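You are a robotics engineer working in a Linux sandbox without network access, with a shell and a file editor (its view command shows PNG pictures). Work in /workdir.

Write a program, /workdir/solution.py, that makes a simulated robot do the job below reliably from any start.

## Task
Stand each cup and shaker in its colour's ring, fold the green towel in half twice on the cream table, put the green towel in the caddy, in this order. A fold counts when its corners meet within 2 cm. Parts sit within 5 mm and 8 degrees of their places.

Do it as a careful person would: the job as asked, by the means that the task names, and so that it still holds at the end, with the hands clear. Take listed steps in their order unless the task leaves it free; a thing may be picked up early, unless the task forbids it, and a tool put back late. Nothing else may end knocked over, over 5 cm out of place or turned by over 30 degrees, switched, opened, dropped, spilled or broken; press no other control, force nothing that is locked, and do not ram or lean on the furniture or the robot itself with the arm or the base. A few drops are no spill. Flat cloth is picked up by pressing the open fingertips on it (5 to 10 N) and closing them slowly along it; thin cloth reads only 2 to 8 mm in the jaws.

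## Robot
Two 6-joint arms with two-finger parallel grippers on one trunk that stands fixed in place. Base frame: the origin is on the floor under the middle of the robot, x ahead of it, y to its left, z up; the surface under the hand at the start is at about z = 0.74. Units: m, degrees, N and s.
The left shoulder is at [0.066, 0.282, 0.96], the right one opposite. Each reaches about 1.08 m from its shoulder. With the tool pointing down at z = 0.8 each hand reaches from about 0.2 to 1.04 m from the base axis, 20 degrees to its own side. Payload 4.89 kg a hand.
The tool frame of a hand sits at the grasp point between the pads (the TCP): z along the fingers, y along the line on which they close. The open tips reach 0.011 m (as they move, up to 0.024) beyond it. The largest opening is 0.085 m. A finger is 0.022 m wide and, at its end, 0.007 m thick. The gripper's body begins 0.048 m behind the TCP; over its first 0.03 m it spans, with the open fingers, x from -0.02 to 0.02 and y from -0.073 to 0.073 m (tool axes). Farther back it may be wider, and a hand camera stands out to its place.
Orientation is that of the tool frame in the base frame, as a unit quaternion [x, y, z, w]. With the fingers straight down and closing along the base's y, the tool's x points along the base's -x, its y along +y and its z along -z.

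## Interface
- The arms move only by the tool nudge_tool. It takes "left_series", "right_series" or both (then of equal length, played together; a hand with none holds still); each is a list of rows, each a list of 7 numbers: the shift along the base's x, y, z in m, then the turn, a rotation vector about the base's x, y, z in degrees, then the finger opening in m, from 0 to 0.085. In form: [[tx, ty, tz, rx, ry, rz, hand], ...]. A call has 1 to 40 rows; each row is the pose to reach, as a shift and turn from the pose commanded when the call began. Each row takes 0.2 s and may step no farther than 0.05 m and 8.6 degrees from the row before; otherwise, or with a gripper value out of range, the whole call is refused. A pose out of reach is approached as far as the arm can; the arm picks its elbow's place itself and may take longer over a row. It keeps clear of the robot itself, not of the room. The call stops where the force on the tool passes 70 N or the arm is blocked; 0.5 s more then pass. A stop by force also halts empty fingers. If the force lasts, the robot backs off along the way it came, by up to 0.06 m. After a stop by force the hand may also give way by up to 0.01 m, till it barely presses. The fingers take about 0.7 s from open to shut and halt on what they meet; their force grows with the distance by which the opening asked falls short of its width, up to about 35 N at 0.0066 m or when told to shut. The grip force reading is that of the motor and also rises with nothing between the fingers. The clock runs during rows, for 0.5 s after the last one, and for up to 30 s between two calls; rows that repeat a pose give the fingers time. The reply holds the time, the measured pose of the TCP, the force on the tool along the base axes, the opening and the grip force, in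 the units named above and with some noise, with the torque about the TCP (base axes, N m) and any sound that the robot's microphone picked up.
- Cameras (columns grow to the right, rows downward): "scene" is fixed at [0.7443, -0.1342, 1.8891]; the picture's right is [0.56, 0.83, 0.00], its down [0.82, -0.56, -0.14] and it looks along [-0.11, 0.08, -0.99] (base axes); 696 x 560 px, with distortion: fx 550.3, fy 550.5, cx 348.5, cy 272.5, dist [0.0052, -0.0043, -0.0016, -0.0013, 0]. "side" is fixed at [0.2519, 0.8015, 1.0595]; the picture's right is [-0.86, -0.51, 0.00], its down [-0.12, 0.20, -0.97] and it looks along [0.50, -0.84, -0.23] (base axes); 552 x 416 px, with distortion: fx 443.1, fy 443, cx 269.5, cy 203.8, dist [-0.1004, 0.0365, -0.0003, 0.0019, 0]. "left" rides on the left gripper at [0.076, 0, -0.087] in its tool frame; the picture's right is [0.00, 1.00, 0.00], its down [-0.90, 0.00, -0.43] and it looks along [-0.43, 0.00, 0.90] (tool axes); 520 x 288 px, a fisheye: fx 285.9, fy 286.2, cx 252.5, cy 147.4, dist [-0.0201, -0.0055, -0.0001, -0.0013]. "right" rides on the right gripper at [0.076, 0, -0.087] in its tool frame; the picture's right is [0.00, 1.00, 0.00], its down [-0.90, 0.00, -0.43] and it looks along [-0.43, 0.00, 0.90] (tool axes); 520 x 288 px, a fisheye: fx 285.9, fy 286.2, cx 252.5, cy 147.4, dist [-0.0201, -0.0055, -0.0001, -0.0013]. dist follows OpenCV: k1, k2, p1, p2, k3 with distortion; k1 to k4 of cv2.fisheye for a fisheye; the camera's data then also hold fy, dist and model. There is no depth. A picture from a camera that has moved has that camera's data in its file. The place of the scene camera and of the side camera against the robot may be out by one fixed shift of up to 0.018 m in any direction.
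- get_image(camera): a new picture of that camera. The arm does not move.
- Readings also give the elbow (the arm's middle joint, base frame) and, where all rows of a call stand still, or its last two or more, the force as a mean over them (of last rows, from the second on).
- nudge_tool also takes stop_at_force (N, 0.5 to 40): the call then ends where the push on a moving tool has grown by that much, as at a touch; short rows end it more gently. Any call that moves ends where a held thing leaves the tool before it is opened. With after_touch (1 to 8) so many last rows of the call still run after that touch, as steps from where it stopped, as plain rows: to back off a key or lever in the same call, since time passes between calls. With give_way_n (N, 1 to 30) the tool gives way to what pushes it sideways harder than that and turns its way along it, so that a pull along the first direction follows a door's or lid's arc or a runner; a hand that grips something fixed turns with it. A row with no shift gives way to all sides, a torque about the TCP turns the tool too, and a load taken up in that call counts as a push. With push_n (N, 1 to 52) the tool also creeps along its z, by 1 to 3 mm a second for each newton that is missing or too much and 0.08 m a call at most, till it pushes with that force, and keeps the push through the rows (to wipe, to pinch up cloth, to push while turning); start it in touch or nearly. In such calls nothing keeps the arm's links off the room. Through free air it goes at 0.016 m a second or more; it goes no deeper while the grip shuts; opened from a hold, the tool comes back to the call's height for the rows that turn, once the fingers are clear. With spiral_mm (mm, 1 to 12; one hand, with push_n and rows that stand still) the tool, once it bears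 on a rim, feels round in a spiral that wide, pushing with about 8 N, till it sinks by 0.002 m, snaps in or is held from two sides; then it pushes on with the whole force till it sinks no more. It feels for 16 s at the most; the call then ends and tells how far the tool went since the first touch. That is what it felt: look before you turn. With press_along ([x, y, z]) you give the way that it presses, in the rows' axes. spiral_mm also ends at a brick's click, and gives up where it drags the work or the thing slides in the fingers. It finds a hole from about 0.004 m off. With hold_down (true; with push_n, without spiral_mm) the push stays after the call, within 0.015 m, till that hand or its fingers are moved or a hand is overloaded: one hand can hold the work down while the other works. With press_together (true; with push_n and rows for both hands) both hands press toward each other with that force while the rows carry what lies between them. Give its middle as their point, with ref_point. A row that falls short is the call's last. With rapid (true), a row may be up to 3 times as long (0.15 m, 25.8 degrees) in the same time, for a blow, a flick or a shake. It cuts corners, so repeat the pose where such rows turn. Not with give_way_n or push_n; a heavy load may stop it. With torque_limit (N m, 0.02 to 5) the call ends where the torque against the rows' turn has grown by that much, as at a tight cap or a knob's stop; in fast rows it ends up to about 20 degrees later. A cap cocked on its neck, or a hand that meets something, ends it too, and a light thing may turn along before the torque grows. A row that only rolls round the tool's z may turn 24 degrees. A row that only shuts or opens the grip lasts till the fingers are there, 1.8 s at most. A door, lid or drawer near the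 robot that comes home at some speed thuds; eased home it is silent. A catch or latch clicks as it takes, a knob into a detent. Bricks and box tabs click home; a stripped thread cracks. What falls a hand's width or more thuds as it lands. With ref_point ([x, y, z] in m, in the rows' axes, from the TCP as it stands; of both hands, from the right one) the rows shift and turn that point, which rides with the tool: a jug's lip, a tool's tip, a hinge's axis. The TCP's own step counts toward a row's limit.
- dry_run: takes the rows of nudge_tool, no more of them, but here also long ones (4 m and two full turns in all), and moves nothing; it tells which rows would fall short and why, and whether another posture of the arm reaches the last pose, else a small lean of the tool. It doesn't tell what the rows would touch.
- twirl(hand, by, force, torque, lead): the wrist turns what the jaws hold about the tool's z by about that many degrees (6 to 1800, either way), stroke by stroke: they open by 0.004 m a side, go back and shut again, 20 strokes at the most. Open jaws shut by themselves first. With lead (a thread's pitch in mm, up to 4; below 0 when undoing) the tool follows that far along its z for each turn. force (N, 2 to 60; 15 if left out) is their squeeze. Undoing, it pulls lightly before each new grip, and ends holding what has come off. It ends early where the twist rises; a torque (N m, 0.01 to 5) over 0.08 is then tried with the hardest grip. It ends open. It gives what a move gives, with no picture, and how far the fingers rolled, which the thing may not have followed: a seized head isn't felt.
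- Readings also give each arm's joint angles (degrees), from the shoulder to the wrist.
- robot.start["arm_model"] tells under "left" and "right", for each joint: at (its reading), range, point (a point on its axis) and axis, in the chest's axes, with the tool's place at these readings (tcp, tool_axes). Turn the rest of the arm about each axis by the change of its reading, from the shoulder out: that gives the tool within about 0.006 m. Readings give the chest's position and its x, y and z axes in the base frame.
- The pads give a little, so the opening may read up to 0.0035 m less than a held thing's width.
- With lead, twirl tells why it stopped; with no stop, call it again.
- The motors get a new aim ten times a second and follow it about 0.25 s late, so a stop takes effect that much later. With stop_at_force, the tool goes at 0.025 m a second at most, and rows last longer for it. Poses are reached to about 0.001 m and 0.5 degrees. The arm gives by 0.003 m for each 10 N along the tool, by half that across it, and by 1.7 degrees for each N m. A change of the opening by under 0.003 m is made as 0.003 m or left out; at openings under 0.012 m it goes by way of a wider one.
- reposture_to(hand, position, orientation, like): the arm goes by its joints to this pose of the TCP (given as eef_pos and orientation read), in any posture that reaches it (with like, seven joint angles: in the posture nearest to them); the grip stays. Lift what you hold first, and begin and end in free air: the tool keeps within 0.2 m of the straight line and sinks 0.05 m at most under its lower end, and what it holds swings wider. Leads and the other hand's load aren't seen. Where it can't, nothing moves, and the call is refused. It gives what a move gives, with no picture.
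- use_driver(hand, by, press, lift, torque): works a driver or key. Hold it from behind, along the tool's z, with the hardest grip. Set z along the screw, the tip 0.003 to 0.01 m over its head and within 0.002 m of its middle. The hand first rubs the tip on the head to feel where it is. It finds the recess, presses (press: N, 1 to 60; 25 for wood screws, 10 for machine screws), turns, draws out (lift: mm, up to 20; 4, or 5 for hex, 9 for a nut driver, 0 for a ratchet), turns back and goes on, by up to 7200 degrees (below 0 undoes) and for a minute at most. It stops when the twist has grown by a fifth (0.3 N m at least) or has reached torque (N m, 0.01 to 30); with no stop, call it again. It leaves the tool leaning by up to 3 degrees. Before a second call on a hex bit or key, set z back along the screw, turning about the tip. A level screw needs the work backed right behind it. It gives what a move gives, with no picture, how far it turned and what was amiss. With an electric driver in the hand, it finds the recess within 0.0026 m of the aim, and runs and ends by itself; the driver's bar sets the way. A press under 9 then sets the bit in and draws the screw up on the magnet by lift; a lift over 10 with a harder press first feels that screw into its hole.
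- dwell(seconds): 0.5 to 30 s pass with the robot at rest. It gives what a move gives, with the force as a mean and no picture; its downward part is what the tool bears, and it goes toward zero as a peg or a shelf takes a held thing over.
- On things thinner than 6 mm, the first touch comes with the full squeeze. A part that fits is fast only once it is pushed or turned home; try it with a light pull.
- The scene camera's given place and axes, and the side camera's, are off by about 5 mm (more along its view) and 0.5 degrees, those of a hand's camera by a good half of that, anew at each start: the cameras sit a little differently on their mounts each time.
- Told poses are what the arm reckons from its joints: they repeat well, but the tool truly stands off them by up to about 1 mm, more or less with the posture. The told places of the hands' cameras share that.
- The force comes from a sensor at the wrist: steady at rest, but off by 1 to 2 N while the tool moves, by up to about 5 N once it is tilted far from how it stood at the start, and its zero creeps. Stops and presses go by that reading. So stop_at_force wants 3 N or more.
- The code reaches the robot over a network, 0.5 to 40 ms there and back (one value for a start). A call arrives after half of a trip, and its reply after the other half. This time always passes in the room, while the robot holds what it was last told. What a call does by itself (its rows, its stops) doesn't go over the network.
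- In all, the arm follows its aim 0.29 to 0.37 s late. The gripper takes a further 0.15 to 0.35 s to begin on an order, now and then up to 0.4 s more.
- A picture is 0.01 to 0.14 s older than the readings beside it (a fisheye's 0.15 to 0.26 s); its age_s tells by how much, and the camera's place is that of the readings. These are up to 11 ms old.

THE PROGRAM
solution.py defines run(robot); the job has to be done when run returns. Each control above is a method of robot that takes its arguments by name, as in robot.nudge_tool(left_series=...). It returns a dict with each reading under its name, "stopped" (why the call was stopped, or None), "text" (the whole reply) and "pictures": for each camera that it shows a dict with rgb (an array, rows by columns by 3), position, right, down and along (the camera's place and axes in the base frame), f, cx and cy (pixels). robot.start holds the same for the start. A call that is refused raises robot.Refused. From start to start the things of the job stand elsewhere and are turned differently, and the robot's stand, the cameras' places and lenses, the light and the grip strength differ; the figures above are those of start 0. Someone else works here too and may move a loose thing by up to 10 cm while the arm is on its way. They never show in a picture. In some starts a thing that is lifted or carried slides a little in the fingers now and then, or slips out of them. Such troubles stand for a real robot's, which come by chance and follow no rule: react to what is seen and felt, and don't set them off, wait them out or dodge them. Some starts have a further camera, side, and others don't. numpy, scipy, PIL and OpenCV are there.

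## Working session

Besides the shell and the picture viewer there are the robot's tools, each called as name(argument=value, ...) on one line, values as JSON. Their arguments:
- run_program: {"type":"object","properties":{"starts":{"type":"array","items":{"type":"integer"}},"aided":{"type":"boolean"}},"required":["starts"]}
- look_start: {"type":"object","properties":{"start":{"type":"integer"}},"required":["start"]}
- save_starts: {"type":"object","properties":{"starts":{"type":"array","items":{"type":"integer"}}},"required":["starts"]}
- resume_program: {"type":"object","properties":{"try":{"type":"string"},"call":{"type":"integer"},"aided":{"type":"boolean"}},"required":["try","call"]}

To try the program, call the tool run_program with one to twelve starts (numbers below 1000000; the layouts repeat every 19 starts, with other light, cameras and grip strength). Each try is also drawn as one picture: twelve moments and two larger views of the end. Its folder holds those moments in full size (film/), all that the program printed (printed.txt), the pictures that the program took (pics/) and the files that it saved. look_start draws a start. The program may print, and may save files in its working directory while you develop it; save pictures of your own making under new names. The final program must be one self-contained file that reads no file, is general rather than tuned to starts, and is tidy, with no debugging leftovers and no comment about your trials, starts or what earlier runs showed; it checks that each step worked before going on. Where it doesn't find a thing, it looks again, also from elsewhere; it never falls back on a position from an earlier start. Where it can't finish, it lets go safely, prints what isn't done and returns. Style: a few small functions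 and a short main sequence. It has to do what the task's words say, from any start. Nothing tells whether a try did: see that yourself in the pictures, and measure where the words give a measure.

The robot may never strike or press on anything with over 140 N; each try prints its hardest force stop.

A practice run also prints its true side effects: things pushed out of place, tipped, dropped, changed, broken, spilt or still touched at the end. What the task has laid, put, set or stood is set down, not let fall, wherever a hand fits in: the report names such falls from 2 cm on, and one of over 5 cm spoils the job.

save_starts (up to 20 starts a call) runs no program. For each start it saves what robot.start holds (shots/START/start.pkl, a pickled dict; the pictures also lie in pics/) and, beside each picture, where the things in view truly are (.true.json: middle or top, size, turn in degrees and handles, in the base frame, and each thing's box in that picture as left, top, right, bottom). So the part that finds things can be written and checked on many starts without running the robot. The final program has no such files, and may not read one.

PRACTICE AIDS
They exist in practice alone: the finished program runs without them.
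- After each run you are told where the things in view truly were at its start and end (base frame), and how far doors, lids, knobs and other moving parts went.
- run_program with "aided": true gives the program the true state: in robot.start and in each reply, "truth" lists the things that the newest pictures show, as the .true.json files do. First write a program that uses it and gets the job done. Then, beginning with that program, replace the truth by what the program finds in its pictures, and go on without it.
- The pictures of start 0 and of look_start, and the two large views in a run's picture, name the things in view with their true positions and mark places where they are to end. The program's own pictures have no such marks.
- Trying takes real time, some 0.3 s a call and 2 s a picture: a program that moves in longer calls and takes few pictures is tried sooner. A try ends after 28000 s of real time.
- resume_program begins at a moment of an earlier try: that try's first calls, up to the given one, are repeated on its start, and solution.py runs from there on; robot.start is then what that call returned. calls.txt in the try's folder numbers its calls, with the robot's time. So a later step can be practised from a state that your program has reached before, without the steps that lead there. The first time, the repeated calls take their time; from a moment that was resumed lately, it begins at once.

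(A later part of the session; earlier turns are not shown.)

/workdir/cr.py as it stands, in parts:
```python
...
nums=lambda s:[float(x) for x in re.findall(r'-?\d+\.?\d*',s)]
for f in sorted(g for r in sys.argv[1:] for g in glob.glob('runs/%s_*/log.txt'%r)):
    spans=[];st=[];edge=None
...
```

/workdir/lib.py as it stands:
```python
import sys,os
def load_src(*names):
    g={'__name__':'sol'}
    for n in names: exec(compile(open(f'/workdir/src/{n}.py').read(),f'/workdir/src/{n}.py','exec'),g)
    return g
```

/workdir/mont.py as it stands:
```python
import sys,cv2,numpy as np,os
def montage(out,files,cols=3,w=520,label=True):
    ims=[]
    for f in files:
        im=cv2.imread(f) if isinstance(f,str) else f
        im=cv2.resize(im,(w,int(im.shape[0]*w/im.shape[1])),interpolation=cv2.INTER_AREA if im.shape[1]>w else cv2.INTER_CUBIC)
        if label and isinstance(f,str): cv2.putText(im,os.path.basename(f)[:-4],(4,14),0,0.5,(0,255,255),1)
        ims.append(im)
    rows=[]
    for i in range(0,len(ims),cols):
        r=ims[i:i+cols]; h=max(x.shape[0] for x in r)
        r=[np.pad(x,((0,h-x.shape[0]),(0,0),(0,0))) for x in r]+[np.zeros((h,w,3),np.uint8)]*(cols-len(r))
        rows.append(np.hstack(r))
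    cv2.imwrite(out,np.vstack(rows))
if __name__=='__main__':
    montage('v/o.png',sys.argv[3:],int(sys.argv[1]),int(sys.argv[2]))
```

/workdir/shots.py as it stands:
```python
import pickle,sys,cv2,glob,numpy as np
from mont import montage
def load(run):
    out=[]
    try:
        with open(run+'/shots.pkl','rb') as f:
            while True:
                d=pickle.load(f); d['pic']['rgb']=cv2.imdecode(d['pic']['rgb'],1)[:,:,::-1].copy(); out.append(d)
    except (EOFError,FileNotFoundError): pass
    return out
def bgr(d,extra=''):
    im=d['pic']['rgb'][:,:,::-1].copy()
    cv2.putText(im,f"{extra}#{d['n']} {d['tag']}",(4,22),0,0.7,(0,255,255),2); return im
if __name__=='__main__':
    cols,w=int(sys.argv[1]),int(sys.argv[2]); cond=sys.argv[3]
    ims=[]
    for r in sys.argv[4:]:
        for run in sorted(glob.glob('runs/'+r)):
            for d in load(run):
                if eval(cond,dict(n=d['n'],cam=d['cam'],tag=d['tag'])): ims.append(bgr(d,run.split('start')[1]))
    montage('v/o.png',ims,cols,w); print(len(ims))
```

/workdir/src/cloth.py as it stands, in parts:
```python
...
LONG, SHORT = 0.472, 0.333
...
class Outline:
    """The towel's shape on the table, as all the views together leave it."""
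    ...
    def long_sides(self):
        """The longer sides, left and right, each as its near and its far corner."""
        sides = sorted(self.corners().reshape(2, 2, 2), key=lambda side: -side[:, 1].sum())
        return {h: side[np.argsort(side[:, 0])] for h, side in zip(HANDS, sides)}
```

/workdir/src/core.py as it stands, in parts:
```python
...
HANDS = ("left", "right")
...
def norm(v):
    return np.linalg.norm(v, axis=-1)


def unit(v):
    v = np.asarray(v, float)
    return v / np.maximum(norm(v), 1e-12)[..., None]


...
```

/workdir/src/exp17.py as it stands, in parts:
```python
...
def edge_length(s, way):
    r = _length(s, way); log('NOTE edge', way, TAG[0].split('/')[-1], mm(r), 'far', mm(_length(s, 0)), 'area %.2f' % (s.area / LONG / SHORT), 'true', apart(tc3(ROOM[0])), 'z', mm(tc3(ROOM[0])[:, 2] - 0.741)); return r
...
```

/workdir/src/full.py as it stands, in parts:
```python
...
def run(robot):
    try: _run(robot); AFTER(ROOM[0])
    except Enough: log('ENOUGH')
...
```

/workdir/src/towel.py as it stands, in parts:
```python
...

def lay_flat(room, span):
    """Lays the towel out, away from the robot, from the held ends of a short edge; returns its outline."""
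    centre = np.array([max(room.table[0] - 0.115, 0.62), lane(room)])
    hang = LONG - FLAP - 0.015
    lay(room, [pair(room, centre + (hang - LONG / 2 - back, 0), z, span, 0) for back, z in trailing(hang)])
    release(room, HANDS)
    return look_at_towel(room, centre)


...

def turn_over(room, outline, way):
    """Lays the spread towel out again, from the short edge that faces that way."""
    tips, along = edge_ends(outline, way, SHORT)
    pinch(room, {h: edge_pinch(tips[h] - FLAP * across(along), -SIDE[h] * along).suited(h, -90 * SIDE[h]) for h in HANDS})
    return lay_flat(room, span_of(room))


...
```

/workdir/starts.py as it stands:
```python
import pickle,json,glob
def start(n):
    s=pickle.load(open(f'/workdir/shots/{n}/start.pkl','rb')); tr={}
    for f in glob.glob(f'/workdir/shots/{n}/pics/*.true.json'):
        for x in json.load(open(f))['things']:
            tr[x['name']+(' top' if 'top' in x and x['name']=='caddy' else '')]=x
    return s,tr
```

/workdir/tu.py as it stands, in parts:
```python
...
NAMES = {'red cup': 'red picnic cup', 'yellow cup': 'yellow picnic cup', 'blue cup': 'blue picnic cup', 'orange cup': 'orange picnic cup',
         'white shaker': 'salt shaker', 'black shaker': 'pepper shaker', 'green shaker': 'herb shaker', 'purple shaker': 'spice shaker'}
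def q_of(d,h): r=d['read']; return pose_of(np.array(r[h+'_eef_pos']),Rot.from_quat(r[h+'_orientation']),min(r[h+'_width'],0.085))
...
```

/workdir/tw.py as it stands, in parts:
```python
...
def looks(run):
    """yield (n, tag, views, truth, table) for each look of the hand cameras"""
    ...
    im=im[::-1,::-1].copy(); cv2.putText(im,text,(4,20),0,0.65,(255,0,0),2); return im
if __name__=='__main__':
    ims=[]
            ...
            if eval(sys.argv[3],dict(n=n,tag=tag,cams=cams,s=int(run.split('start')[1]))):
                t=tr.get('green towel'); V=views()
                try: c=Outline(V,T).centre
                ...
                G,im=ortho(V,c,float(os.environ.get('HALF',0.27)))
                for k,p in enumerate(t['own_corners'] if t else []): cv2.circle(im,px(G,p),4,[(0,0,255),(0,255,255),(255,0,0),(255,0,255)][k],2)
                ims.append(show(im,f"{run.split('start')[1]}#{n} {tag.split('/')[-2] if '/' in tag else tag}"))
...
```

View /workdir/v/o.png

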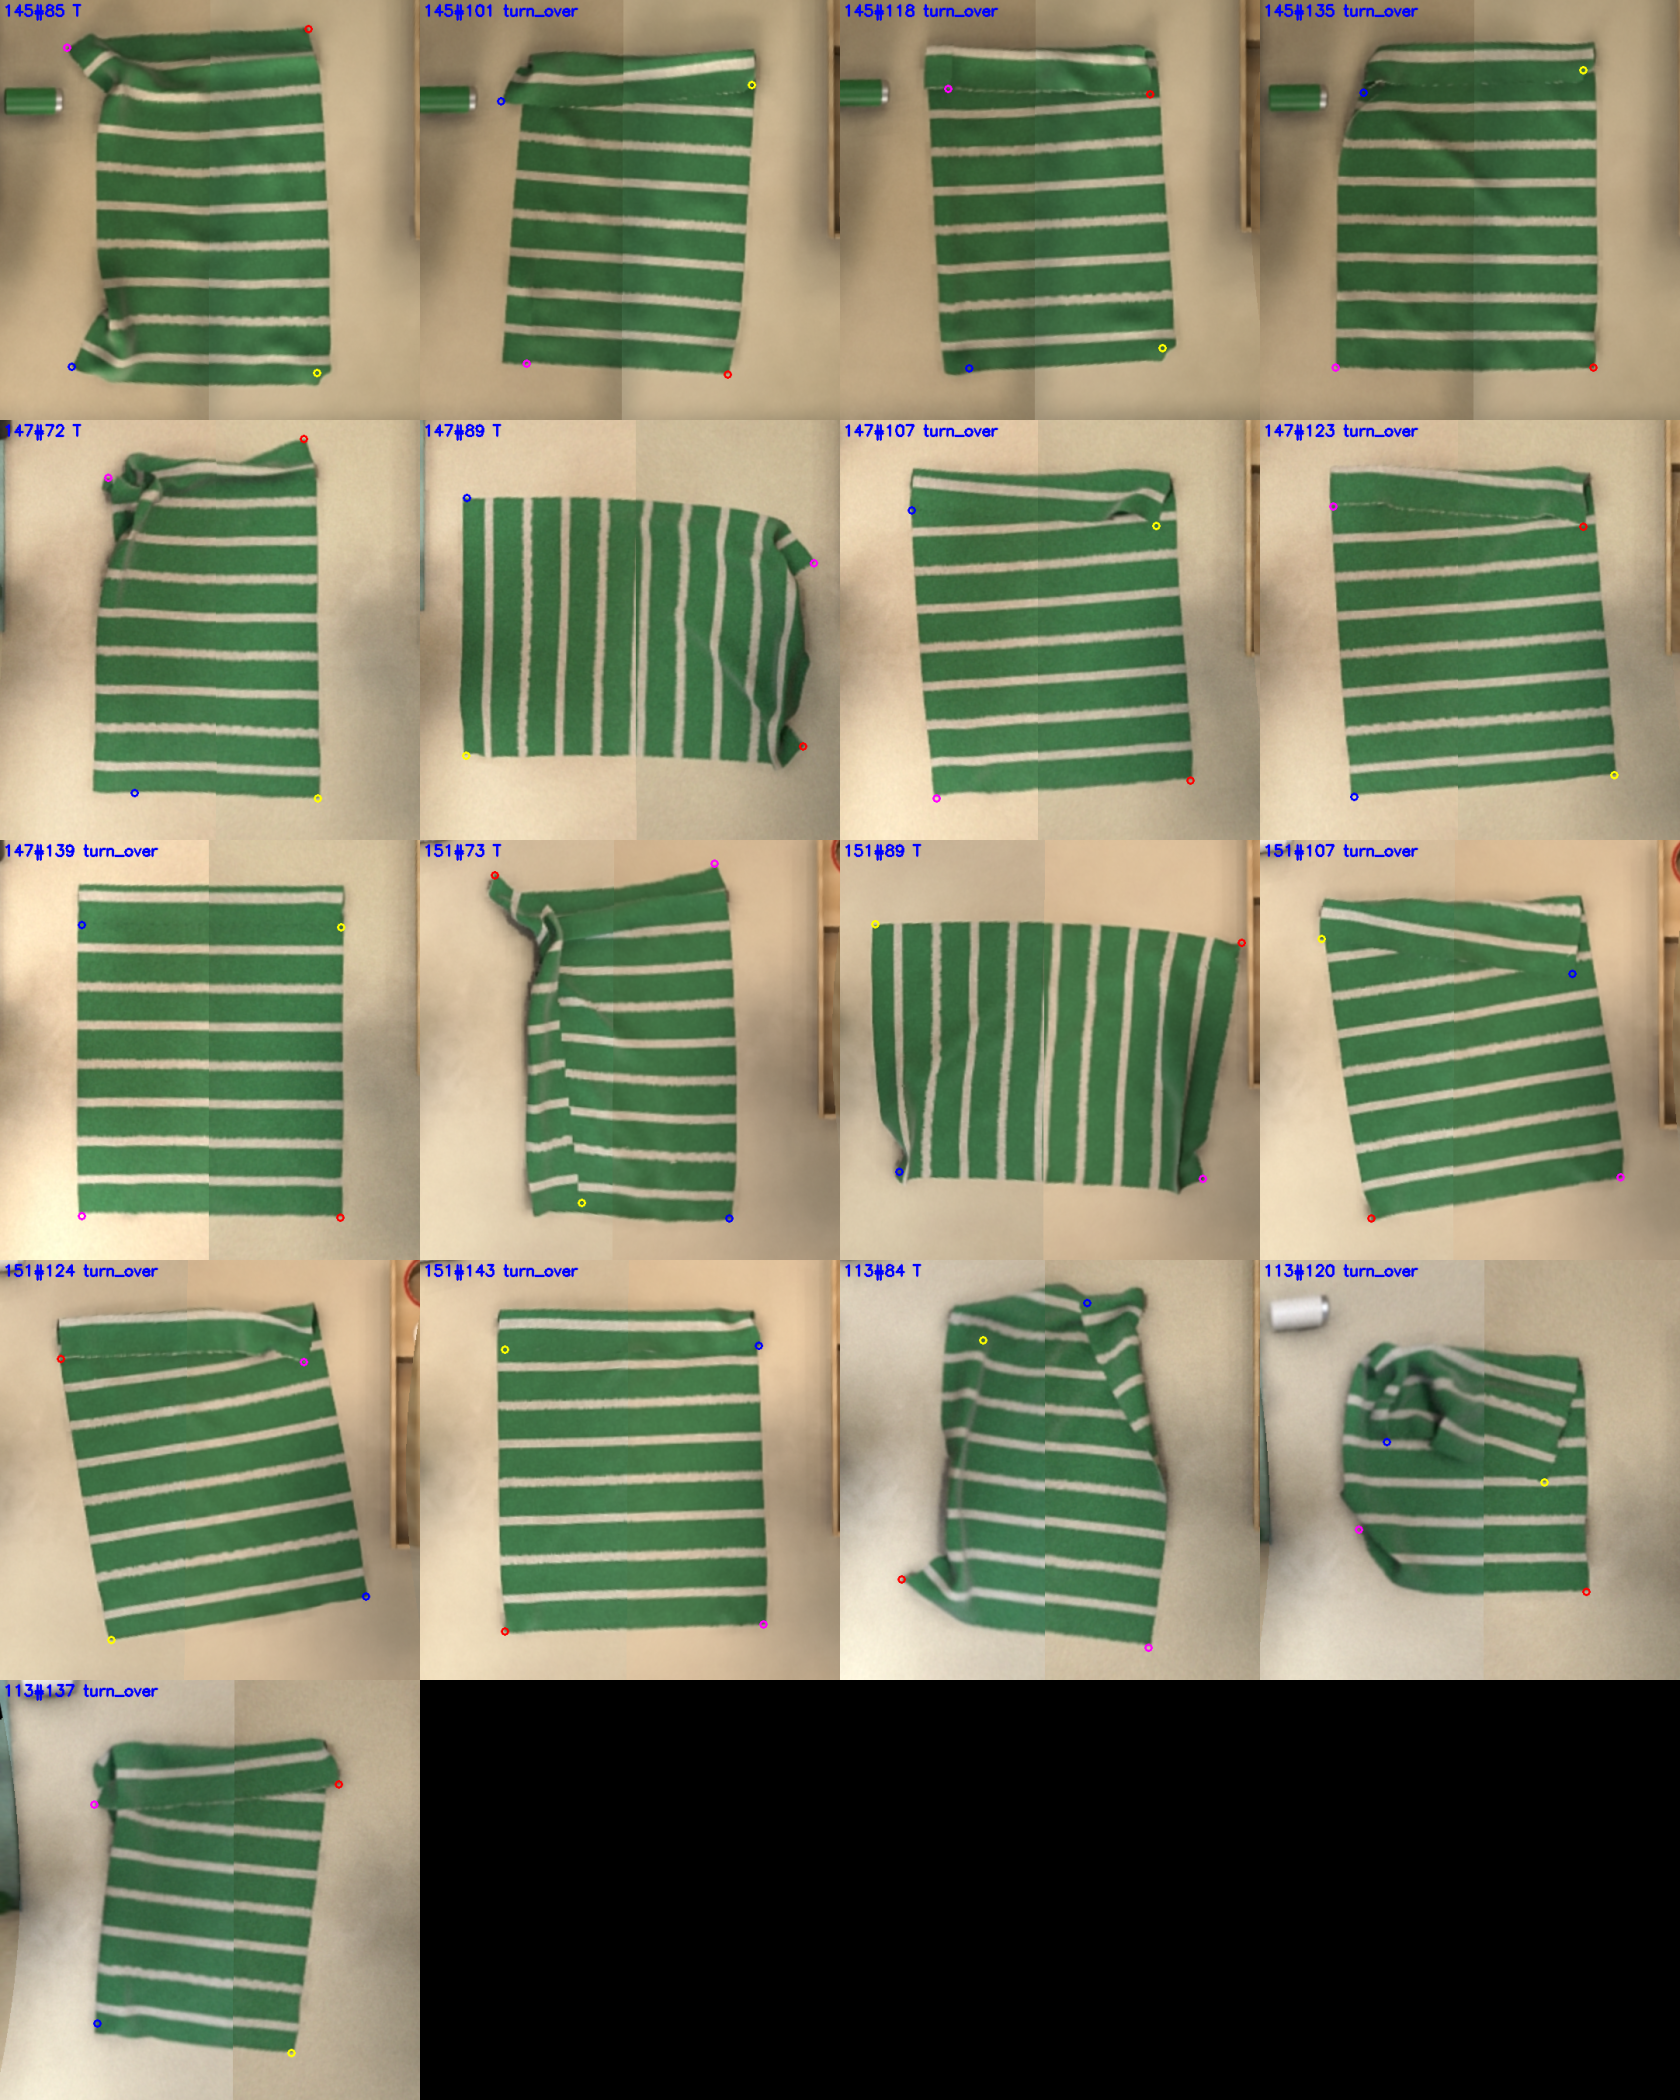

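```bash
cd /workdir && cat tu.py | head -30; cat > t_acc.py <<'E'
from tw import *
import multiprocessing as mp
def mm(x): return np.round(1e3*np.asarray(x)).astype(int).tolist()
def job(run):
    out=[]
    for n,tag,cams,views,tr,T in looks(run):
        if not(tag.endswith('lay_flat') and len(cams)==2) or 'green towel' not in tr: continue
        V=views(); t=tr.get('herb shaker')
        try: o=Outline(V,T)
        except Mishap: continue
        c=np.array(tr['green towel']['own_corners']); S=o.long_sides()
        near=np.array([S[h][0] for h in HANDS]); far=np.array([S[h][1] for h in HANDS]); mid=near+LONG/2*unit(far-near)
        g=cKDTree(o.points).query(np.vstack([near,far]))[0]
        i=np.argsort(c[:,0])[:2]; i=i[np.argsort(-c[i,1])]; j=[k^1 for k in i]
        w=norm(mid[0]-mid[1])
        out.append('%s#%-3d %s gap n %2d %2d f %2d %2d | edge %3d near %3d mid %3d | len %4d %4d | area %.2f || near off %2d %2d z %2d %2d | true near %d far %d'%(run[5:].replace('_start',' '),n,'to' if 'turn_over' in tag else 'sp',*mm(g),mm(o.edge_length(180)-SHORT),mm(norm(near[0]-near[1])-SHORT),mm(w-SHORT),*mm(norm(far-near)-LONG),o.area/LONG/SHORT,*mm(norm(c[i,:2]-near)),*mm(c[i,2]-0.741),mm(norm(c[i[0]]-c[i[1]])),mm(norm(c[j[0]]-c[j[1]]))))
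    return out
if __name__=='__main__':
    runs=sorted(g for r in sys.argv[1:] for g in glob.glob('runs/%s_*'%r))
    with mp.Pool(4) as P: R=sum(P.map(job,runs),[])
    open('/tmp/acc.txt','w').write('\n'.join(R)+'\n')
E
nproc; time python3 t_acc.py 029 030 031; grep ' sp ' /tmp/acc.txt | sort -k14,14n | cut -c1-150
```

```text
import numpy as np,cv2,pickle,glob,time,sys
from lib import load_src
from shots import load
from mont import montage
import os
globals().update({k:v for k,v in load_src(*os.environ.get('SRC','core vision pieces').split()).items() if k!='__name__'})
np.set_printoptions(precision=1,suppress=True,linewidth=220)
NAMES = {'red cup': 'red picnic cup', 'yellow cup': 'yellow picnic cup', 'blue cup': 'blue picnic cup', 'orange cup': 'orange picnic cup',
         'white shaker': 'salt shaker', 'black shaker': 'pepper shaker', 'green shaker': 'herb shaker', 'purple shaker': 'spice shaker'}
def q_of(d,h): r=d['read']; return pose_of(np.array(r[h+'_eef_pos']),Rot.from_quat(r[h+'_orientation']),min(r[h+'_width'],0.085))
def truth(D): return {x['name']+(' top' if 'top' in x and x['name']=='caddy' else ''):x for d in D for x in d['truth'] or []}
def draw(v,pieces,k=1.5):
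    im=cv2.resize(v.picture['rgb'][:,:,::-1],None,fx=k,fy=k)
    for p in pieces:
        if p is None: continue
        c,s=p.outlines(v)
        for x in c[s]: cv2.circle(im,tuple(np.round((x+.5)*k-.5).astype(int).tolist()),0,(255,0,255),-1)
    return im
2
029 101#73  sp gap n  7  4 f  1  3 | edge  -5 near   8 mid  -7 | len  -29  -46 | area 0.90 || near off  6  4 z  9  6 | true near 332 far 314
029 104#70  sp gap n  7  4 f 10  3 | edge   0 near   7 mid   0 | len  -47  -49 | area 0.90 || near off  3  1 z  0  0 | true near 337 far 277
029 108#166 sp gap n 12 13 f  1  7 | edge   3 near -16 mid -53 | len  -83  -24 | area 0.76 || near off 33 13 z  0  6 | true near 336 far 290
029 111#71  sp gap n 15  1 f 18  8 | edge -69 near -49 mid -53 | len  -57  -47 | area 0.74 || near off 62  7 z  9  0 | true near 236 far 254
029 113#84  sp gap n 14 30 f 16  0 | edge  -8 near -38 mid -61 | len  -55  -16 | area 0.75 || near off 79 32 z  0  0 | true near 330 far 143
029 76#72  sp gap n 13  2 f  1  4 | edge   1 near  -4 mid -37 | len  -45  -45 | area 0.81 || near off 20  1 z  0  0 | true near 338 far 304
029 78#209 sp gap n 17  1 f 282  1 | edge  38 near -133 mid -203 | len  230 -200 | area 0.26 || near off 179 257 z  2 28 | true near 195 far 195
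029 78#71  sp gap n 11  2 f  9 11 | edge   3 near  10 mid  -9 | len  -64  -40 | area 0.86 || near off 13  8 z  0  0 | true near 337 far 318
029 81#71  sp gap n 23  3 f  3  7 | edge   1 near  25 mid   1 | len  -48  -50 | area 0.91 || near off 22  2 z  0  0 | true near 338 far 279
029 90#141 sp gap n 24  5 f 52  1 | edge -151 near -138 mid -125 | len   15  -33 | area 0.61 || near off 119  6 z  5  0 | true near 222 far 157
029 91#73  sp gap n  2  0 f 13  1 | edge   6 near   3 mid  -5 | len  -36  -46 | area 0.90 || near off  3  7 z  0  0 | true near 336 far 311
029 93#71  sp gap n  5  1 f  8  1 | edge   3 near   4 mid  -2 | len  -25  -51 | area 0.91 || near off  3  4 z  0  0 | true near 337 far 304
029 96#236 sp gap n  6  3 f 23  5 | edge   1 near   7 mid   1 | len  -15  -42 | area 0.93 || near off  4  1 z  0  1 | true near 336 far 304
029 96#74  sp gap n  5  1 f  8  6 | edge   3 near   5 mid   0 | len  -48  -44 | area 0.91 || near off  3  2 z  0  0 | true near 338 far 305
030 114#71  sp gap n 10  1 f 11  3 | edge   6 near  11 mid  -5 | len  -49  -46 | area 0.88 || near off  8  3 z  0  0 | true near 337 far 305
030 115#156 sp gap n  7  6 f  1  7 | edge   3 near  10 mid -17 | len  -48  -39 | area 0.86 || near off  3  5 z  0  5 | true near 336 far 319
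030 116#71  sp gap n  5  4 f 14  1 | edge   1 near   9 mid  -2 | len  -48  -47 | area 0.89 || near off  3  3 z  0  0 | true near 336 far 295
030 119#71  sp gap n 17 11 f  3  5 | edge -12 near  19 mid  -1 | len  -56  -43 | area 0.91 || near off 17 20 z  0  0 | true near 320 far 293
030 120#74  sp gap n  5  4 f  9  2 | edge  -5 near   2 mid  -5 | len  -37  -46 | area 0.90 || near off  1  2 z  0  6 | true near 334 far 298
030 123#72  sp gap n  5  1 f 11  1 | edge  -1 near   4 mid   0 | len  -46  -51 | area 0.90 || near off  3  4 z  0  0 | true near 337 far 302
030 124#153 sp gap n  9 25 f  1  5 | edge -29 near -27 mid -40 | len  -53  -42 | area 0.80 || near off 36 31 z  0 20 | true near 315 far 292
030 124#72  sp gap n 28  1 f  1  1 | edge -257 near -52 mid -62 | len  -78 -391 | area 0.32 || near off 264 244 z  0  6 | true near 228 far 304
030 128#72  sp gap n 13 15 f 11  5 | edge -38 near -32 mid -51 | len  -80  -44 | area 0.73 || near off 26 13 z  0  0 | true near 302 far 266
030 129#74  sp gap n 17  4 f  1 12 | edge -39 near -42 mid -39 | len  -19  -10 | area 0.86 || near off 63  5 z  0  0 | true near 319 far 315
030 130#143 sp gap n  4  3 f  5  7 | edge  -1 near   6 mid  -5 | len  -60  -44 | area 0.89 || near off  2  4 z  0  1 | true near 338 far 293
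030 131#72  sp gap n  4  1 f  4  3 | edge   3 near   6 mid  -2 | len  -54  -42 | area 0.90 || near off  2  3 z  0  0 | true near 337 far 314
030 132#72  sp gap n 16 17 f  1  6 | edge  -5 near  11 mid -63 | len  -89  -32 | area 0.72 || near off 16 18 z  0 10 | true near 328 far 264
031 140#253 sp gap n  4  2 f 21 18 | edge   2 near   4 mid  -2 | len  -30  -31 | area 0.92 || near off  1  1 z  0  0 | true near 336 far 297
031 140#71  sp gap n  7  6 f 12  7 | edge  -1 near   9 mid  -9 | len  -52  -49 | area 0.87 || near off  4  4 z  0  0 | true near 335 far 291
031 141#271 sp gap n  5 14 f  6  1 | edge -17 near   4 mid -10 | len  -33  -62 | area 0.88 || near off  5 27 z  0  0 | true near 311 far 317
031 141#77  sp gap n 14  1 f  1  7 | edge   7 near  12 mid -29 | len  -52  -31 | area 0.83 || near off 12  4 z  0  0 | true near 339 far 256
031 142#116 sp gap n  6  1 f  8  1 | edge   0 near   5 mid  -4 | len  -39  -61 | area 0.89 || near off  4  4 z  0  1 | true near 337 far 303
031 143#151 sp gap n  5  5 f  3 17 | edge  -3 near   3 mid  -2 | len  -58    5 | area 0.93 || near off  4  2 z  5  0 | true near 333 far 302
031 143#296 sp gap n  9  8 f 11 14 | edge   0 near  14 mid -10 | len  -14  -48 | area 0.90 || near off  7  8 z  2  6 | true near 335 far 271
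031 144#272 sp gap n  8  2 f 14  9 | edge   4 near  11 mid -17 | len  -53  -69 | area 0.83 || near off  8  2 z  0  2 | true near 339 far 301
031 144#73  sp gap n  5  0 f 10  2 | edge   6 near   4 mid  -3 | len  -52  -45 | area 0.89 || near off  4  5 z  0  0 | true near 338 far 303
031 145#85  sp gap n 10 16 f  1 16 | edge -18 near -31 mid -39 | len  -25  -12 | area 0.86 || near off 42 26 z  0  0 | true near 316 far 312
031 146#282 sp gap n 10  7 f  9 24 | edge   5 near  15 mid -14 | len  -61  -24 | area 0.88 || near off 11  6 z  0  0 | true near 336 far 264
031 146#82  sp gap n  2  5 f  6  1 | edge   7 near   4 mid  -4 | len  -40  -40 | area 0.91 || near off  5  6 z  0  0 | true near 338 far 311
031 147#72  sp gap n  2  2 f 15  2 | edge -45 near -44 mid -63 | len  -46  -34 | area 0.75 || near off 55  2 z  0  0 | true near 236 far 257
031 148#73  sp gap n  5  2 f  8  5 | edge  -1 near   5 mid  -2 | len  -40  -42 | area 0.91 || near off  4  7 z  2  0 | true near 336 far 301
031 149#212 sp gap n  4 13 f  1 11 | edge   4 near   7 mid  -2 | len  -82  -88 | area 0.81 || near off  4 26 z  0  0 | true near 323 far 311
031 149#79  sp gap n 12  2 f  1  5 | edge   3 near  16 mid -11 | len  -24  -34 | area 0.91 || near off 10  2 z  0  0 | true near 338 far 312
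031 150#268 sp gap n  9  7 f  8  5 | edge  -4 near  11 mid  -2 | len  -37  -33 | area 0.92 || near off  9  5 z 18  0 | true near 332 far 301
031 150#73  sp gap n  5  3 f  8  8 | edge   2 near   7 mid  -1 | len  -52  -44 | area 0.90 || near off  3  3 z  0  0 | true near 338 far 284
031 151#265 sp gap n  3  3 f  1  4 | edge -107 near -100 mid -82 | len -101  -93 | area 0.60 || near off 97  2 z  2  7 | true near 144 far 286
031 151#73  sp gap n 11 12 f  1  9 | edge -81 near -61 mid -73 | len  -69  -16 | area 0.72 || near off 73 12 z  2  0 | true near 191 far 284
real	0m15.789s
user	0m26.985s
sys	0m3.221s
```

```bash
cd /workdir && grep ' to ' /tmp/acc.txt | cut -c1-150; HALF=0.27 python3 tw.py 5 380 "(s,n) in ((108,166),(76,72),(128,72),(129,74),(132,72),(141,77),(124,153),(119,71),(81,71),(115,156))" '029_*' '030_*' '031_*'
```

```text
029 101#107 to gap n  3  6 f  1  3 | edge  -6 near   3 mid   1 | len  -71  -71 | area 0.85 || near off  6  8 z 14  5 | true near 328 far 332
029 101#125 to gap n  3  3 f  1 17 | edge   3 near   6 mid   2 | len  -50  -50 | area 0.90 || near off  2  2 z  0  0 | true near 337 far 329
029 101#145 to gap n  2  2 f  1  4 | edge   3 near   4 mid   1 | len  -54  -62 | area 0.88 || near off  3  3 z  0  1 | true near 336 far 330
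029 104#107 to gap n  7  4 f  6  9 | edge  -2 near   6 mid   5 | len  -49  -80 | area 0.88 || near off  8  6 z 13 12 | true near 329 far 331
029 104#124 to gap n  5  5 f  2  3 | edge   2 near   7 mid   2 | len  -67  -75 | area 0.86 || near off  3  3 z  0  0 | true near 336 far 325
029 104#141 to gap n  8  5 f  3  2 | edge  -5 near   8 mid   4 | len  -52  -52 | area 0.90 || near off  8  5 z  8  8 | true near 331 far 332
029 108#201 to gap n  2  2 f  1  1 | edge  -1 near  -1 mid  -1 | len  -63  -75 | area 0.86 || near off  4  0 z  0  0 | true near 330 far 330
029 108#219 to gap n  2  5 f  1  1 | edge  -1 near  -1 mid  -1 | len  -61  -54 | area 0.88 || near off  1  6 z  0  2 | true near 331 far 328
029 111#107 to gap n  8  4 f  8 18 | edge  -4 near   5 mid   4 | len  -70  -70 | area 0.85 || near off  6  5 z  0  2 | true near 332 far 291
029 111#125 to gap n  7  4 f  2 14 | edge  -1 near   6 mid   4 | len  -75  -66 | area 0.86 || near off  7  7 z  0  6 | true near 333 far 327
029 111#141 to gap n  2  2 f 15  8 | edge   1 near   5 mid   3 | len  -56  -56 | area 0.88 || near off  1  5 z  0  0 | true near 335 far 308
029 111#157 to gap n  6  6 f  1  3 | edge  -1 near   8 mid   6 | len  -56  -57 | area 0.89 || near off  7  9 z  0  6 | true near 333 far 333
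029 113#120 to gap n 28  4 f 42 11 | edge -66 near -59 mid -19 | len -156 -169 | area 0.57 || near off 78  1 z 16  0 | true near 304 far 210
029 113#137 to gap n  4  3 f  0 11 | edge -80 near -76 mid -64 | len -100  -70 | area 0.67 || near off 14  3 z  0  0 | true near 253 far 316
029 113#153 to gap n  6  4 f  9  7 | edge -73 near -62 mid -65 | len  -64  -61 | area 0.70 || near off 37  3 z  1  3 | true near 231 far 219
029 113#170 to gap n  5 24 f  3  6 | edge -103 near -63 mid -63 | len  -62  -74 | area 0.68 || near off 67 44 z  0  0 | true near 173 far 208
029 113#186 to gap n  6  3 f  1  7 | edge  -9 near  -2 mid -45 | len  -57  -51 | area 0.77 || near off 10  1 z 21  0 | true near 325 far 202
029 76#89  to gap n  6  4 f  1  4 | edge  -1 near   5 mid   0 | len  -57  -52 | area 0.88 || near off  7  4 z  0  1 | true near 335 far 334
029 78#88  to gap n  3  6 f  1  4 | edge  -3 near   0 mid   2 | len  -50  -52 | area 0.89 || near off  7 10 z  0 10 | true near 331 far 337
029 78#232 to gap n  1 37 f 70  5 | edge   7 near -89 mid -78 | len   10 -355 | area 0.35 || near off 309 76 z 12 14 | true near 148 far 414
029 78#251 to gap n  0 24 f  0 10 | edge  89 near -146 mid -144 | len -190  -74 | area 0.29 || near off 187 229 z 14 13 | true near 162 far 421
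029 81#87  to gap n 20  7 f  3  3 | edge  -9 near  17 mid   2 | len  -52  -49 | area 0.90 || near off 19  3 z  0  0 | true near 328 far 334
029 81#103 to gap n 25  3 f  1  7 | edge   3 near  29 mid   4 | len  -53  -61 | area 0.89 || near off 25  0 z  0  0 | true near 338 far 325
029 90#177 to gap n  7 33 f  4  2 | edge -47 near   5 mid   0 | len  -46  -56 | area 0.88 || near off  7 59 z  9  0 | true near 285 far 313
029 90#195 to gap n  8  1 f  1  4 | edge  -3 near   6 mid   3 | len  -55  -59 | area 0.88 || near off  8 10 z  0  0 | true near 332 far 322
029 91#91  to gap n  4  3 f  1  3 | edge   5 near   1 mid   1 | len  -56  -59 | area 0.88 || near off  7  7 z  0  0 | true near 335 far 334
029 93#87  to gap n  2  3 f 11  1 | edge   1 near   1 mid   2 | len  -51  -55 | area 0.89 || near off  3  5 z  0  1 | true near 332 far 335
029 93#104 to gap n  4  2 f  2  1 | edge   7 near   6 mid   1 | len  -55  -92 | area 0.86 || near off  2  3 z  0  0 | true near 338 far 330
029 93#120 to gap n  5  2 f  8  2 | edge   1 near   6 mid   3 | len  -51  -52 | area 0.90 || near off  5  4 z  0  1 | true near 333 far 335
029 96#110 to gap n  3  5 f  4  2 | edge  -1 near   6 mid   4 | len  -54  -55 | area 0.89 || near off  2  4 z  0  6 | true near 333 far 331
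029 96#127 to gap n  4  2 f  2  3 | edge   1 near   6 mid   5 | len  -66  -58 | area 0.88 || near off  3  2 z  0  0 | true near 336 far 328
029 96#253 to gap n  6  3 f  2  6 | edge  -2 near   7 mid   1 | len  -89  -50 | area 0.86 || near off  7  1 z  0  3 | true near 333 far 333
029 96#270 to gap n  3  5 f  8  7 | edge   1 near   6 mid   2 | len  -57  -67 | area 0.87 || near off  2  2 z  0  3 | true near 336 far 329
030 114#87  to gap n  2  4 f  2  2 | edge  -1 near   3 mid   4 | len  -53  -49 | area 0.90 || near off  2  0 z  0  0 | true near 335 far 335
030 115#172 to gap n  0 12 f  1  1 | edge  -7 near   2 mid   3 | len  -59  -63 | area 0.88 || near off  3 17 z  3 13 | true near 322 far 332
030 115#189 to gap n  2  1 f  1  1 | edge   3 near   4 mid   3 | len  -52  -74 | area 0.88 || near off  3  1 z  0  2 | true near 335 far 321
030 115#205 to gap n  1 12 f  1  1 | edge -13 near   3 mid   3 | len  -57  -61 | area 0.88 || near off  2 16 z  3 12 | true near 324 far 333
030 116#87  to gap n  3  3 f  5  2 | edge   1 near   4 mid   4 | len  -50  -50 | area 0.90 || near off  1  3 z  0  3 | true near 335 far 334
030 119#87  to gap n 27  1 f  1  1 | edge   1 near  24 mid   5 | len  -51  -50 | area 0.91 || near off 29  6 z  0  0 | true near 332 far 329
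030 120#92  to gap n  2  4 f  3 11 | edge  -3 near   1 mid   1 | len  -58  -48 | area 0.88 || near off  3  4 z  0  5 | true near 334 far 325
030 120#110 to gap n  4  6 f  4  3 | edge  -3 near   5 mid   0 | len  -50  -74 | area 0.87 || near off  1  3 z  0  1 | true near 335 far 331
030 120#129 to gap n  5  2 f  3  3 | edge  -3 near   3 mid   3 | len  -53  -57 | area 0.89 || near off  2  1 z  0  5 | true near 334 far 334
030 123#88  to gap n  7  3 f  2  3 | edge  -1 near   1 mid   2 | len  -47  -53 | area 0.90 || near off  7  5 z  0  0 | true near 334 far 335
030 124#170 to gap n 10  5 f  8  9 | edge  -3 near -19 mid -30 | len  -69  -69 | area 0.79 || near off 23  5 z  0  8 | true near 332 far 291
030 124#191 to gap n  8 27 f  7  6 | edge -27 near   6 mid  -5 | len  -42  -79 | area 0.86 || near off  6 32 z  0 20 | true near 315 far 325
030 124#208 to gap n  6  8 f  5 12 | edge  -2 near   9 mid  -3 | len  -52  -76 | area 0.85 || near off  5  8 z  0  7 | true near 331 far 289
030 128#89  to gap n  8  7 f  2 14 | edge  -7 near   7 mid  -5 | len -107  -56 | area 0.82 || near off  6  5 z  0  6 | true near 331 far 325
030 128#105 to gap n  6 23 f  2  1 | edge -27 near   4 mid   1 | len  -54  -95 | area 0.85 || near off  5 37 z  0  0 | true near 304 far 332
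030 128#121 to gap n 25  2 f  1  5 | edge -21 near   3 mid   3 | len  -53  -49 | area 0.89 || near off 41  3 z  0  1 | true near 304 far 321
030 128#138 to gap n  4 14 f  0  8 | edge -15 near   5 mid   5 | len  -52  -62 | area 0.89 || near off  4 24 z  0  0 | true near 317 far 329
030 129#93  to gap n 17  9 f 11  2 | edge -10 near  13 mid -17 | len  -77  -68 | area 0.80 || near off 16  9 z  0  1 | true near 323 far 318
030 129#109 to gap n  8  5 f  3  8 | edge  -9 near   3 mid   0 | len  -66  -67 | area 0.86 || near off  9  2 z 17  0 | true near 330 far 330
030 130#159 to gap n  5  6 f  3  2 | edge  -5 near   1 mid   1 | len  -52  -53 | area 0.89 || near off  3  4 z  0  0 | true near 331 far 334
030 131#88  to gap n  1  6 f 10  1 | edge  -1 near   4 mid   1 | len  -52  -52 | area 0.89 || near off  3  7 z  0  1 | true near 332 far 332
030 132#88  to gap n  9  1 f  1  1 | edge  -7 near   5 mid  -4 | len  -62  -54 | area 0.87 || near off 12  8 z 15  0 | true near 327 far 327
031 140#87  to gap n  7  3 f 17  3 | edge  -7 near   1 mid   1 | len  -48  -54 | area 0.89 || near off  5  4 z  0  5 | true near 328 far 330
031 140#103 to gap n  4  4 f  6  8 | edge  -1 near   5 mid   2 | len  -88  -57 | area 0.85 || near off  1  2 z  0  0 | true near 337 far 322
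031 140#120 to gap n  6  2 f  4  4 | edge  -1 near   4 mid   2 | len  -54  -48 | area 0.90 || near off  4  3 z  0  1 | true near 333 far 334
031 140#269 to gap n  6 16 f  4  4 | edge -17 near   2 mid   1 | len  -61  -50 | area 0.88 || near off  6 20 z  0 25 | true near 319 far 332
031 140#286 to gap n  3  3 f 23  5 | edge   1 near   4 mid   1 | len  -65  -69 | area 0.85 || near off  1  1 z  0  0 | true near 336 far 322
031 140#303 to gap n  4 13 f  2  0 | edge -15 near   4 mid   3 | len  -48  -51 | area 0.90 || near off  4 16 z  0 24 | true near 323 far 334
031 141#93  to gap n  3  1 f  2  1 | edge   3 near  -1 mid  -1 | len  -52  -52 | area 0.89 || near off  2  7 z  0  1 | true near 333 far 337
031 142#132 to gap n  5  1 f  8  2 | edge   1 near   3 mid   3 | len  -59  -58 | area 0.88 || near off  4  3 z  0  4 | true near 334 far 329
031 143#167 to gap n  6  6 f  6  4 | edge  -5 near   4 mid   2 | len  -59  -55 | area 0.88 || near off  4  6 z  0  6 | true near 330 far 322
031 144#89  to gap n  6  0 f  3  2 | edge  -5 near   0 mid   3 | len  -50  -50 | area 0.90 || near off  9  4 z 13  8 | true near 329 far 336
031 144#288 to gap n  5  0 f  2  2 | edge  -2 near   1 mid   0 | len  -49  -78 | area 0.86 || near off  5  3 z  0 10 | true near 333 far 334
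031 144#304 to gap n  3  1 f  8  1 | edge   3 near   3 mid   0 | len  -65  -73 | area 0.86 || near off  4  3 z  0  1 | true near 335 far 330
031 145#101 to gap n  2 11 f  9  3 | edge -45 near -32 mid -33 | len  -75  -58 | area 0.77 || near off 31 11 z  1  0 | true near 259 far 324
031 145#118 to gap n  5 13 f  1 13 | edge -53 near -31 mid -35 | len  -73  -63 | area 0.76 || near off 35 23 z  2  0 | true near 250 far 260
031 145#135 to gap n 10  6 f 33  5 | edge  -3 near   8 mid  -6 | len  -52  -49 | area 0.86 || near off  7  4 z  0  3 | true near 332 far 285
031 145#151 to gap n  5 14 f  3  2 | edge -16 near   5 mid   0 | len  -54  -84 | area 0.86 || near off  2 24 z  0  0 | true near 321 far 332
031 146#101 to gap n  2  2 f  1  1 | edge   1 near   1 mid   1 | len  -59  -58 | area 0.88 || near off  2  1 z  2  1 | true near 332 far 336
031 147#107 to gap n  5  4 f  4  4 | edge  -2 near  -1 mid   1 | len  -57  -73 | area 0.86 || near off  5  0 z  0  0 | true near 328 far 316
031 147#123 to gap n  2  3 f  0 11 | edge   8 near   4 mid   0 | len  -65  -72 | area 0.85 || near off  3  2 z  0  0 | true near 336 far 323
031 147#139 to gap n  2  1 f  1  1 | edge   5 near   3 mid   2 | len  -51  -47 | area 0.90 || near off  6  2 z  0  0 | true near 333 far 334
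031 148#91  to gap n 11  4 f  8  1 | edge -15 near   1 mid   3 | len  -57  -60 | area 0.88 || near off 13  5 z 18  0 | true near 325 far 331
031 148#109 to gap n  6  3 f  6  4 | edge   1 near   7 mid   2 | len  -44  -71 | area 0.88 || near off  5  7 z  0  0 | true near 337 far 329
031 148#128 to gap n  7  2 f  4  5 | edge  -5 near   2 mid   4 | len  -59  -55 | area 0.88 || near off  8  3 z 12  0 | true near 332 far 328
031 149#95  to gap n  3  5 f 16  2 | edge  -1 near   1 mid   1 | len  -52  -52 | area 0.89 || near off  3  6 z  0  0 | true near 331 far 336
031 149#111 to gap n  2  3 f  2  1 | edge   5 near   7 mid   0 | len  -77 -111 | area 0.81 || near off 17 18 z  0  0 | true near 337 far 332
031 149#128 to gap n  2  3 f  1  3 | edge   1 near   3 mid   3 | len  -67  -71 | area 0.86 || near off  1  2 z  0  0 | true near 335 far 336
031 149#144 to gap n  2 16 f  3  0 | edge  -9 near   9 mid   0 | len  -59  -87 | area 0.85 || near off  1 27 z  0  0 | true near 321 far 331
031 149#229 to gap n 19  2 f  9  3 | edge  -5 near  -1 mid   0 | len  -57  -74 | area 0.86 || near off 30  4 z  0  0 | true near 308 far 322
031 149#246 to gap n  4  6 f  1  1 | edge   2 near   7 mid   2 | len  -67  -69 | area 0.86 || near off  3  5 z  0  0 | true near 338 far 311
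031 149#262 to gap n 20  1 f 17  6 | edge   1 near   6 mid   4 | len  -48  -49 | area 0.90 || near off 31  1 z  0  0 | true near 315 far 330
031 149#278 to gap n  3  5 f  1  1 | edge   2 near   6 mid   3 | len  -64  -67 | area 0.87 || near off  4  4 z  0  0 | true near 338 far 314
031 150#89  to gap n  2  7 f  7  2 | edge  -3 near   3 mid   3 | len  -49  -53 | area 0.90 || near off  0  5 z  0  0 | true near 332 far 335
031 150#285 to gap n  4  8 f  4  1 | edge  -9 near   0 mid   2 | len  -49  -53 | area 0.89 || near off  3 11 z  0 10 | true near 324 far 331
031 151#107 to gap n  6  9 f  5  0 | edge -15 near   3 mid  -1 | len  -56 -117 | area 0.82 || near off  6  5 z  8  0 | true near 325 far 326
031 151#124 to gap n  4  7 f  6  1 | edge  -1 near   6 mid   1 | len  -60  -99 | area 0.84 || near off  4  5 z  0  0 | true near 333 far 313
031 151#143 to gap n  3  4 f  2  3 | edge  -1 near   6 mid  -2 | len  -57  -67 | area 0.86 || near off  2  4 z  1  0 | true near 333 far 327
031 151#299 to gap n  4 14 f  1  2 | edge -18 near   3 mid   0 | len  -76  -71 | area 0.84 || near off  5 24 z 11  0 | true near 316 far 326
031 151#316 to gap n  7  7 f  3 17 | edge  -7 near   8 mid   1 | len  -49  -70 | area 0.87 || near off  9  4 z  2  2 | true near 331 far 306
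10
```

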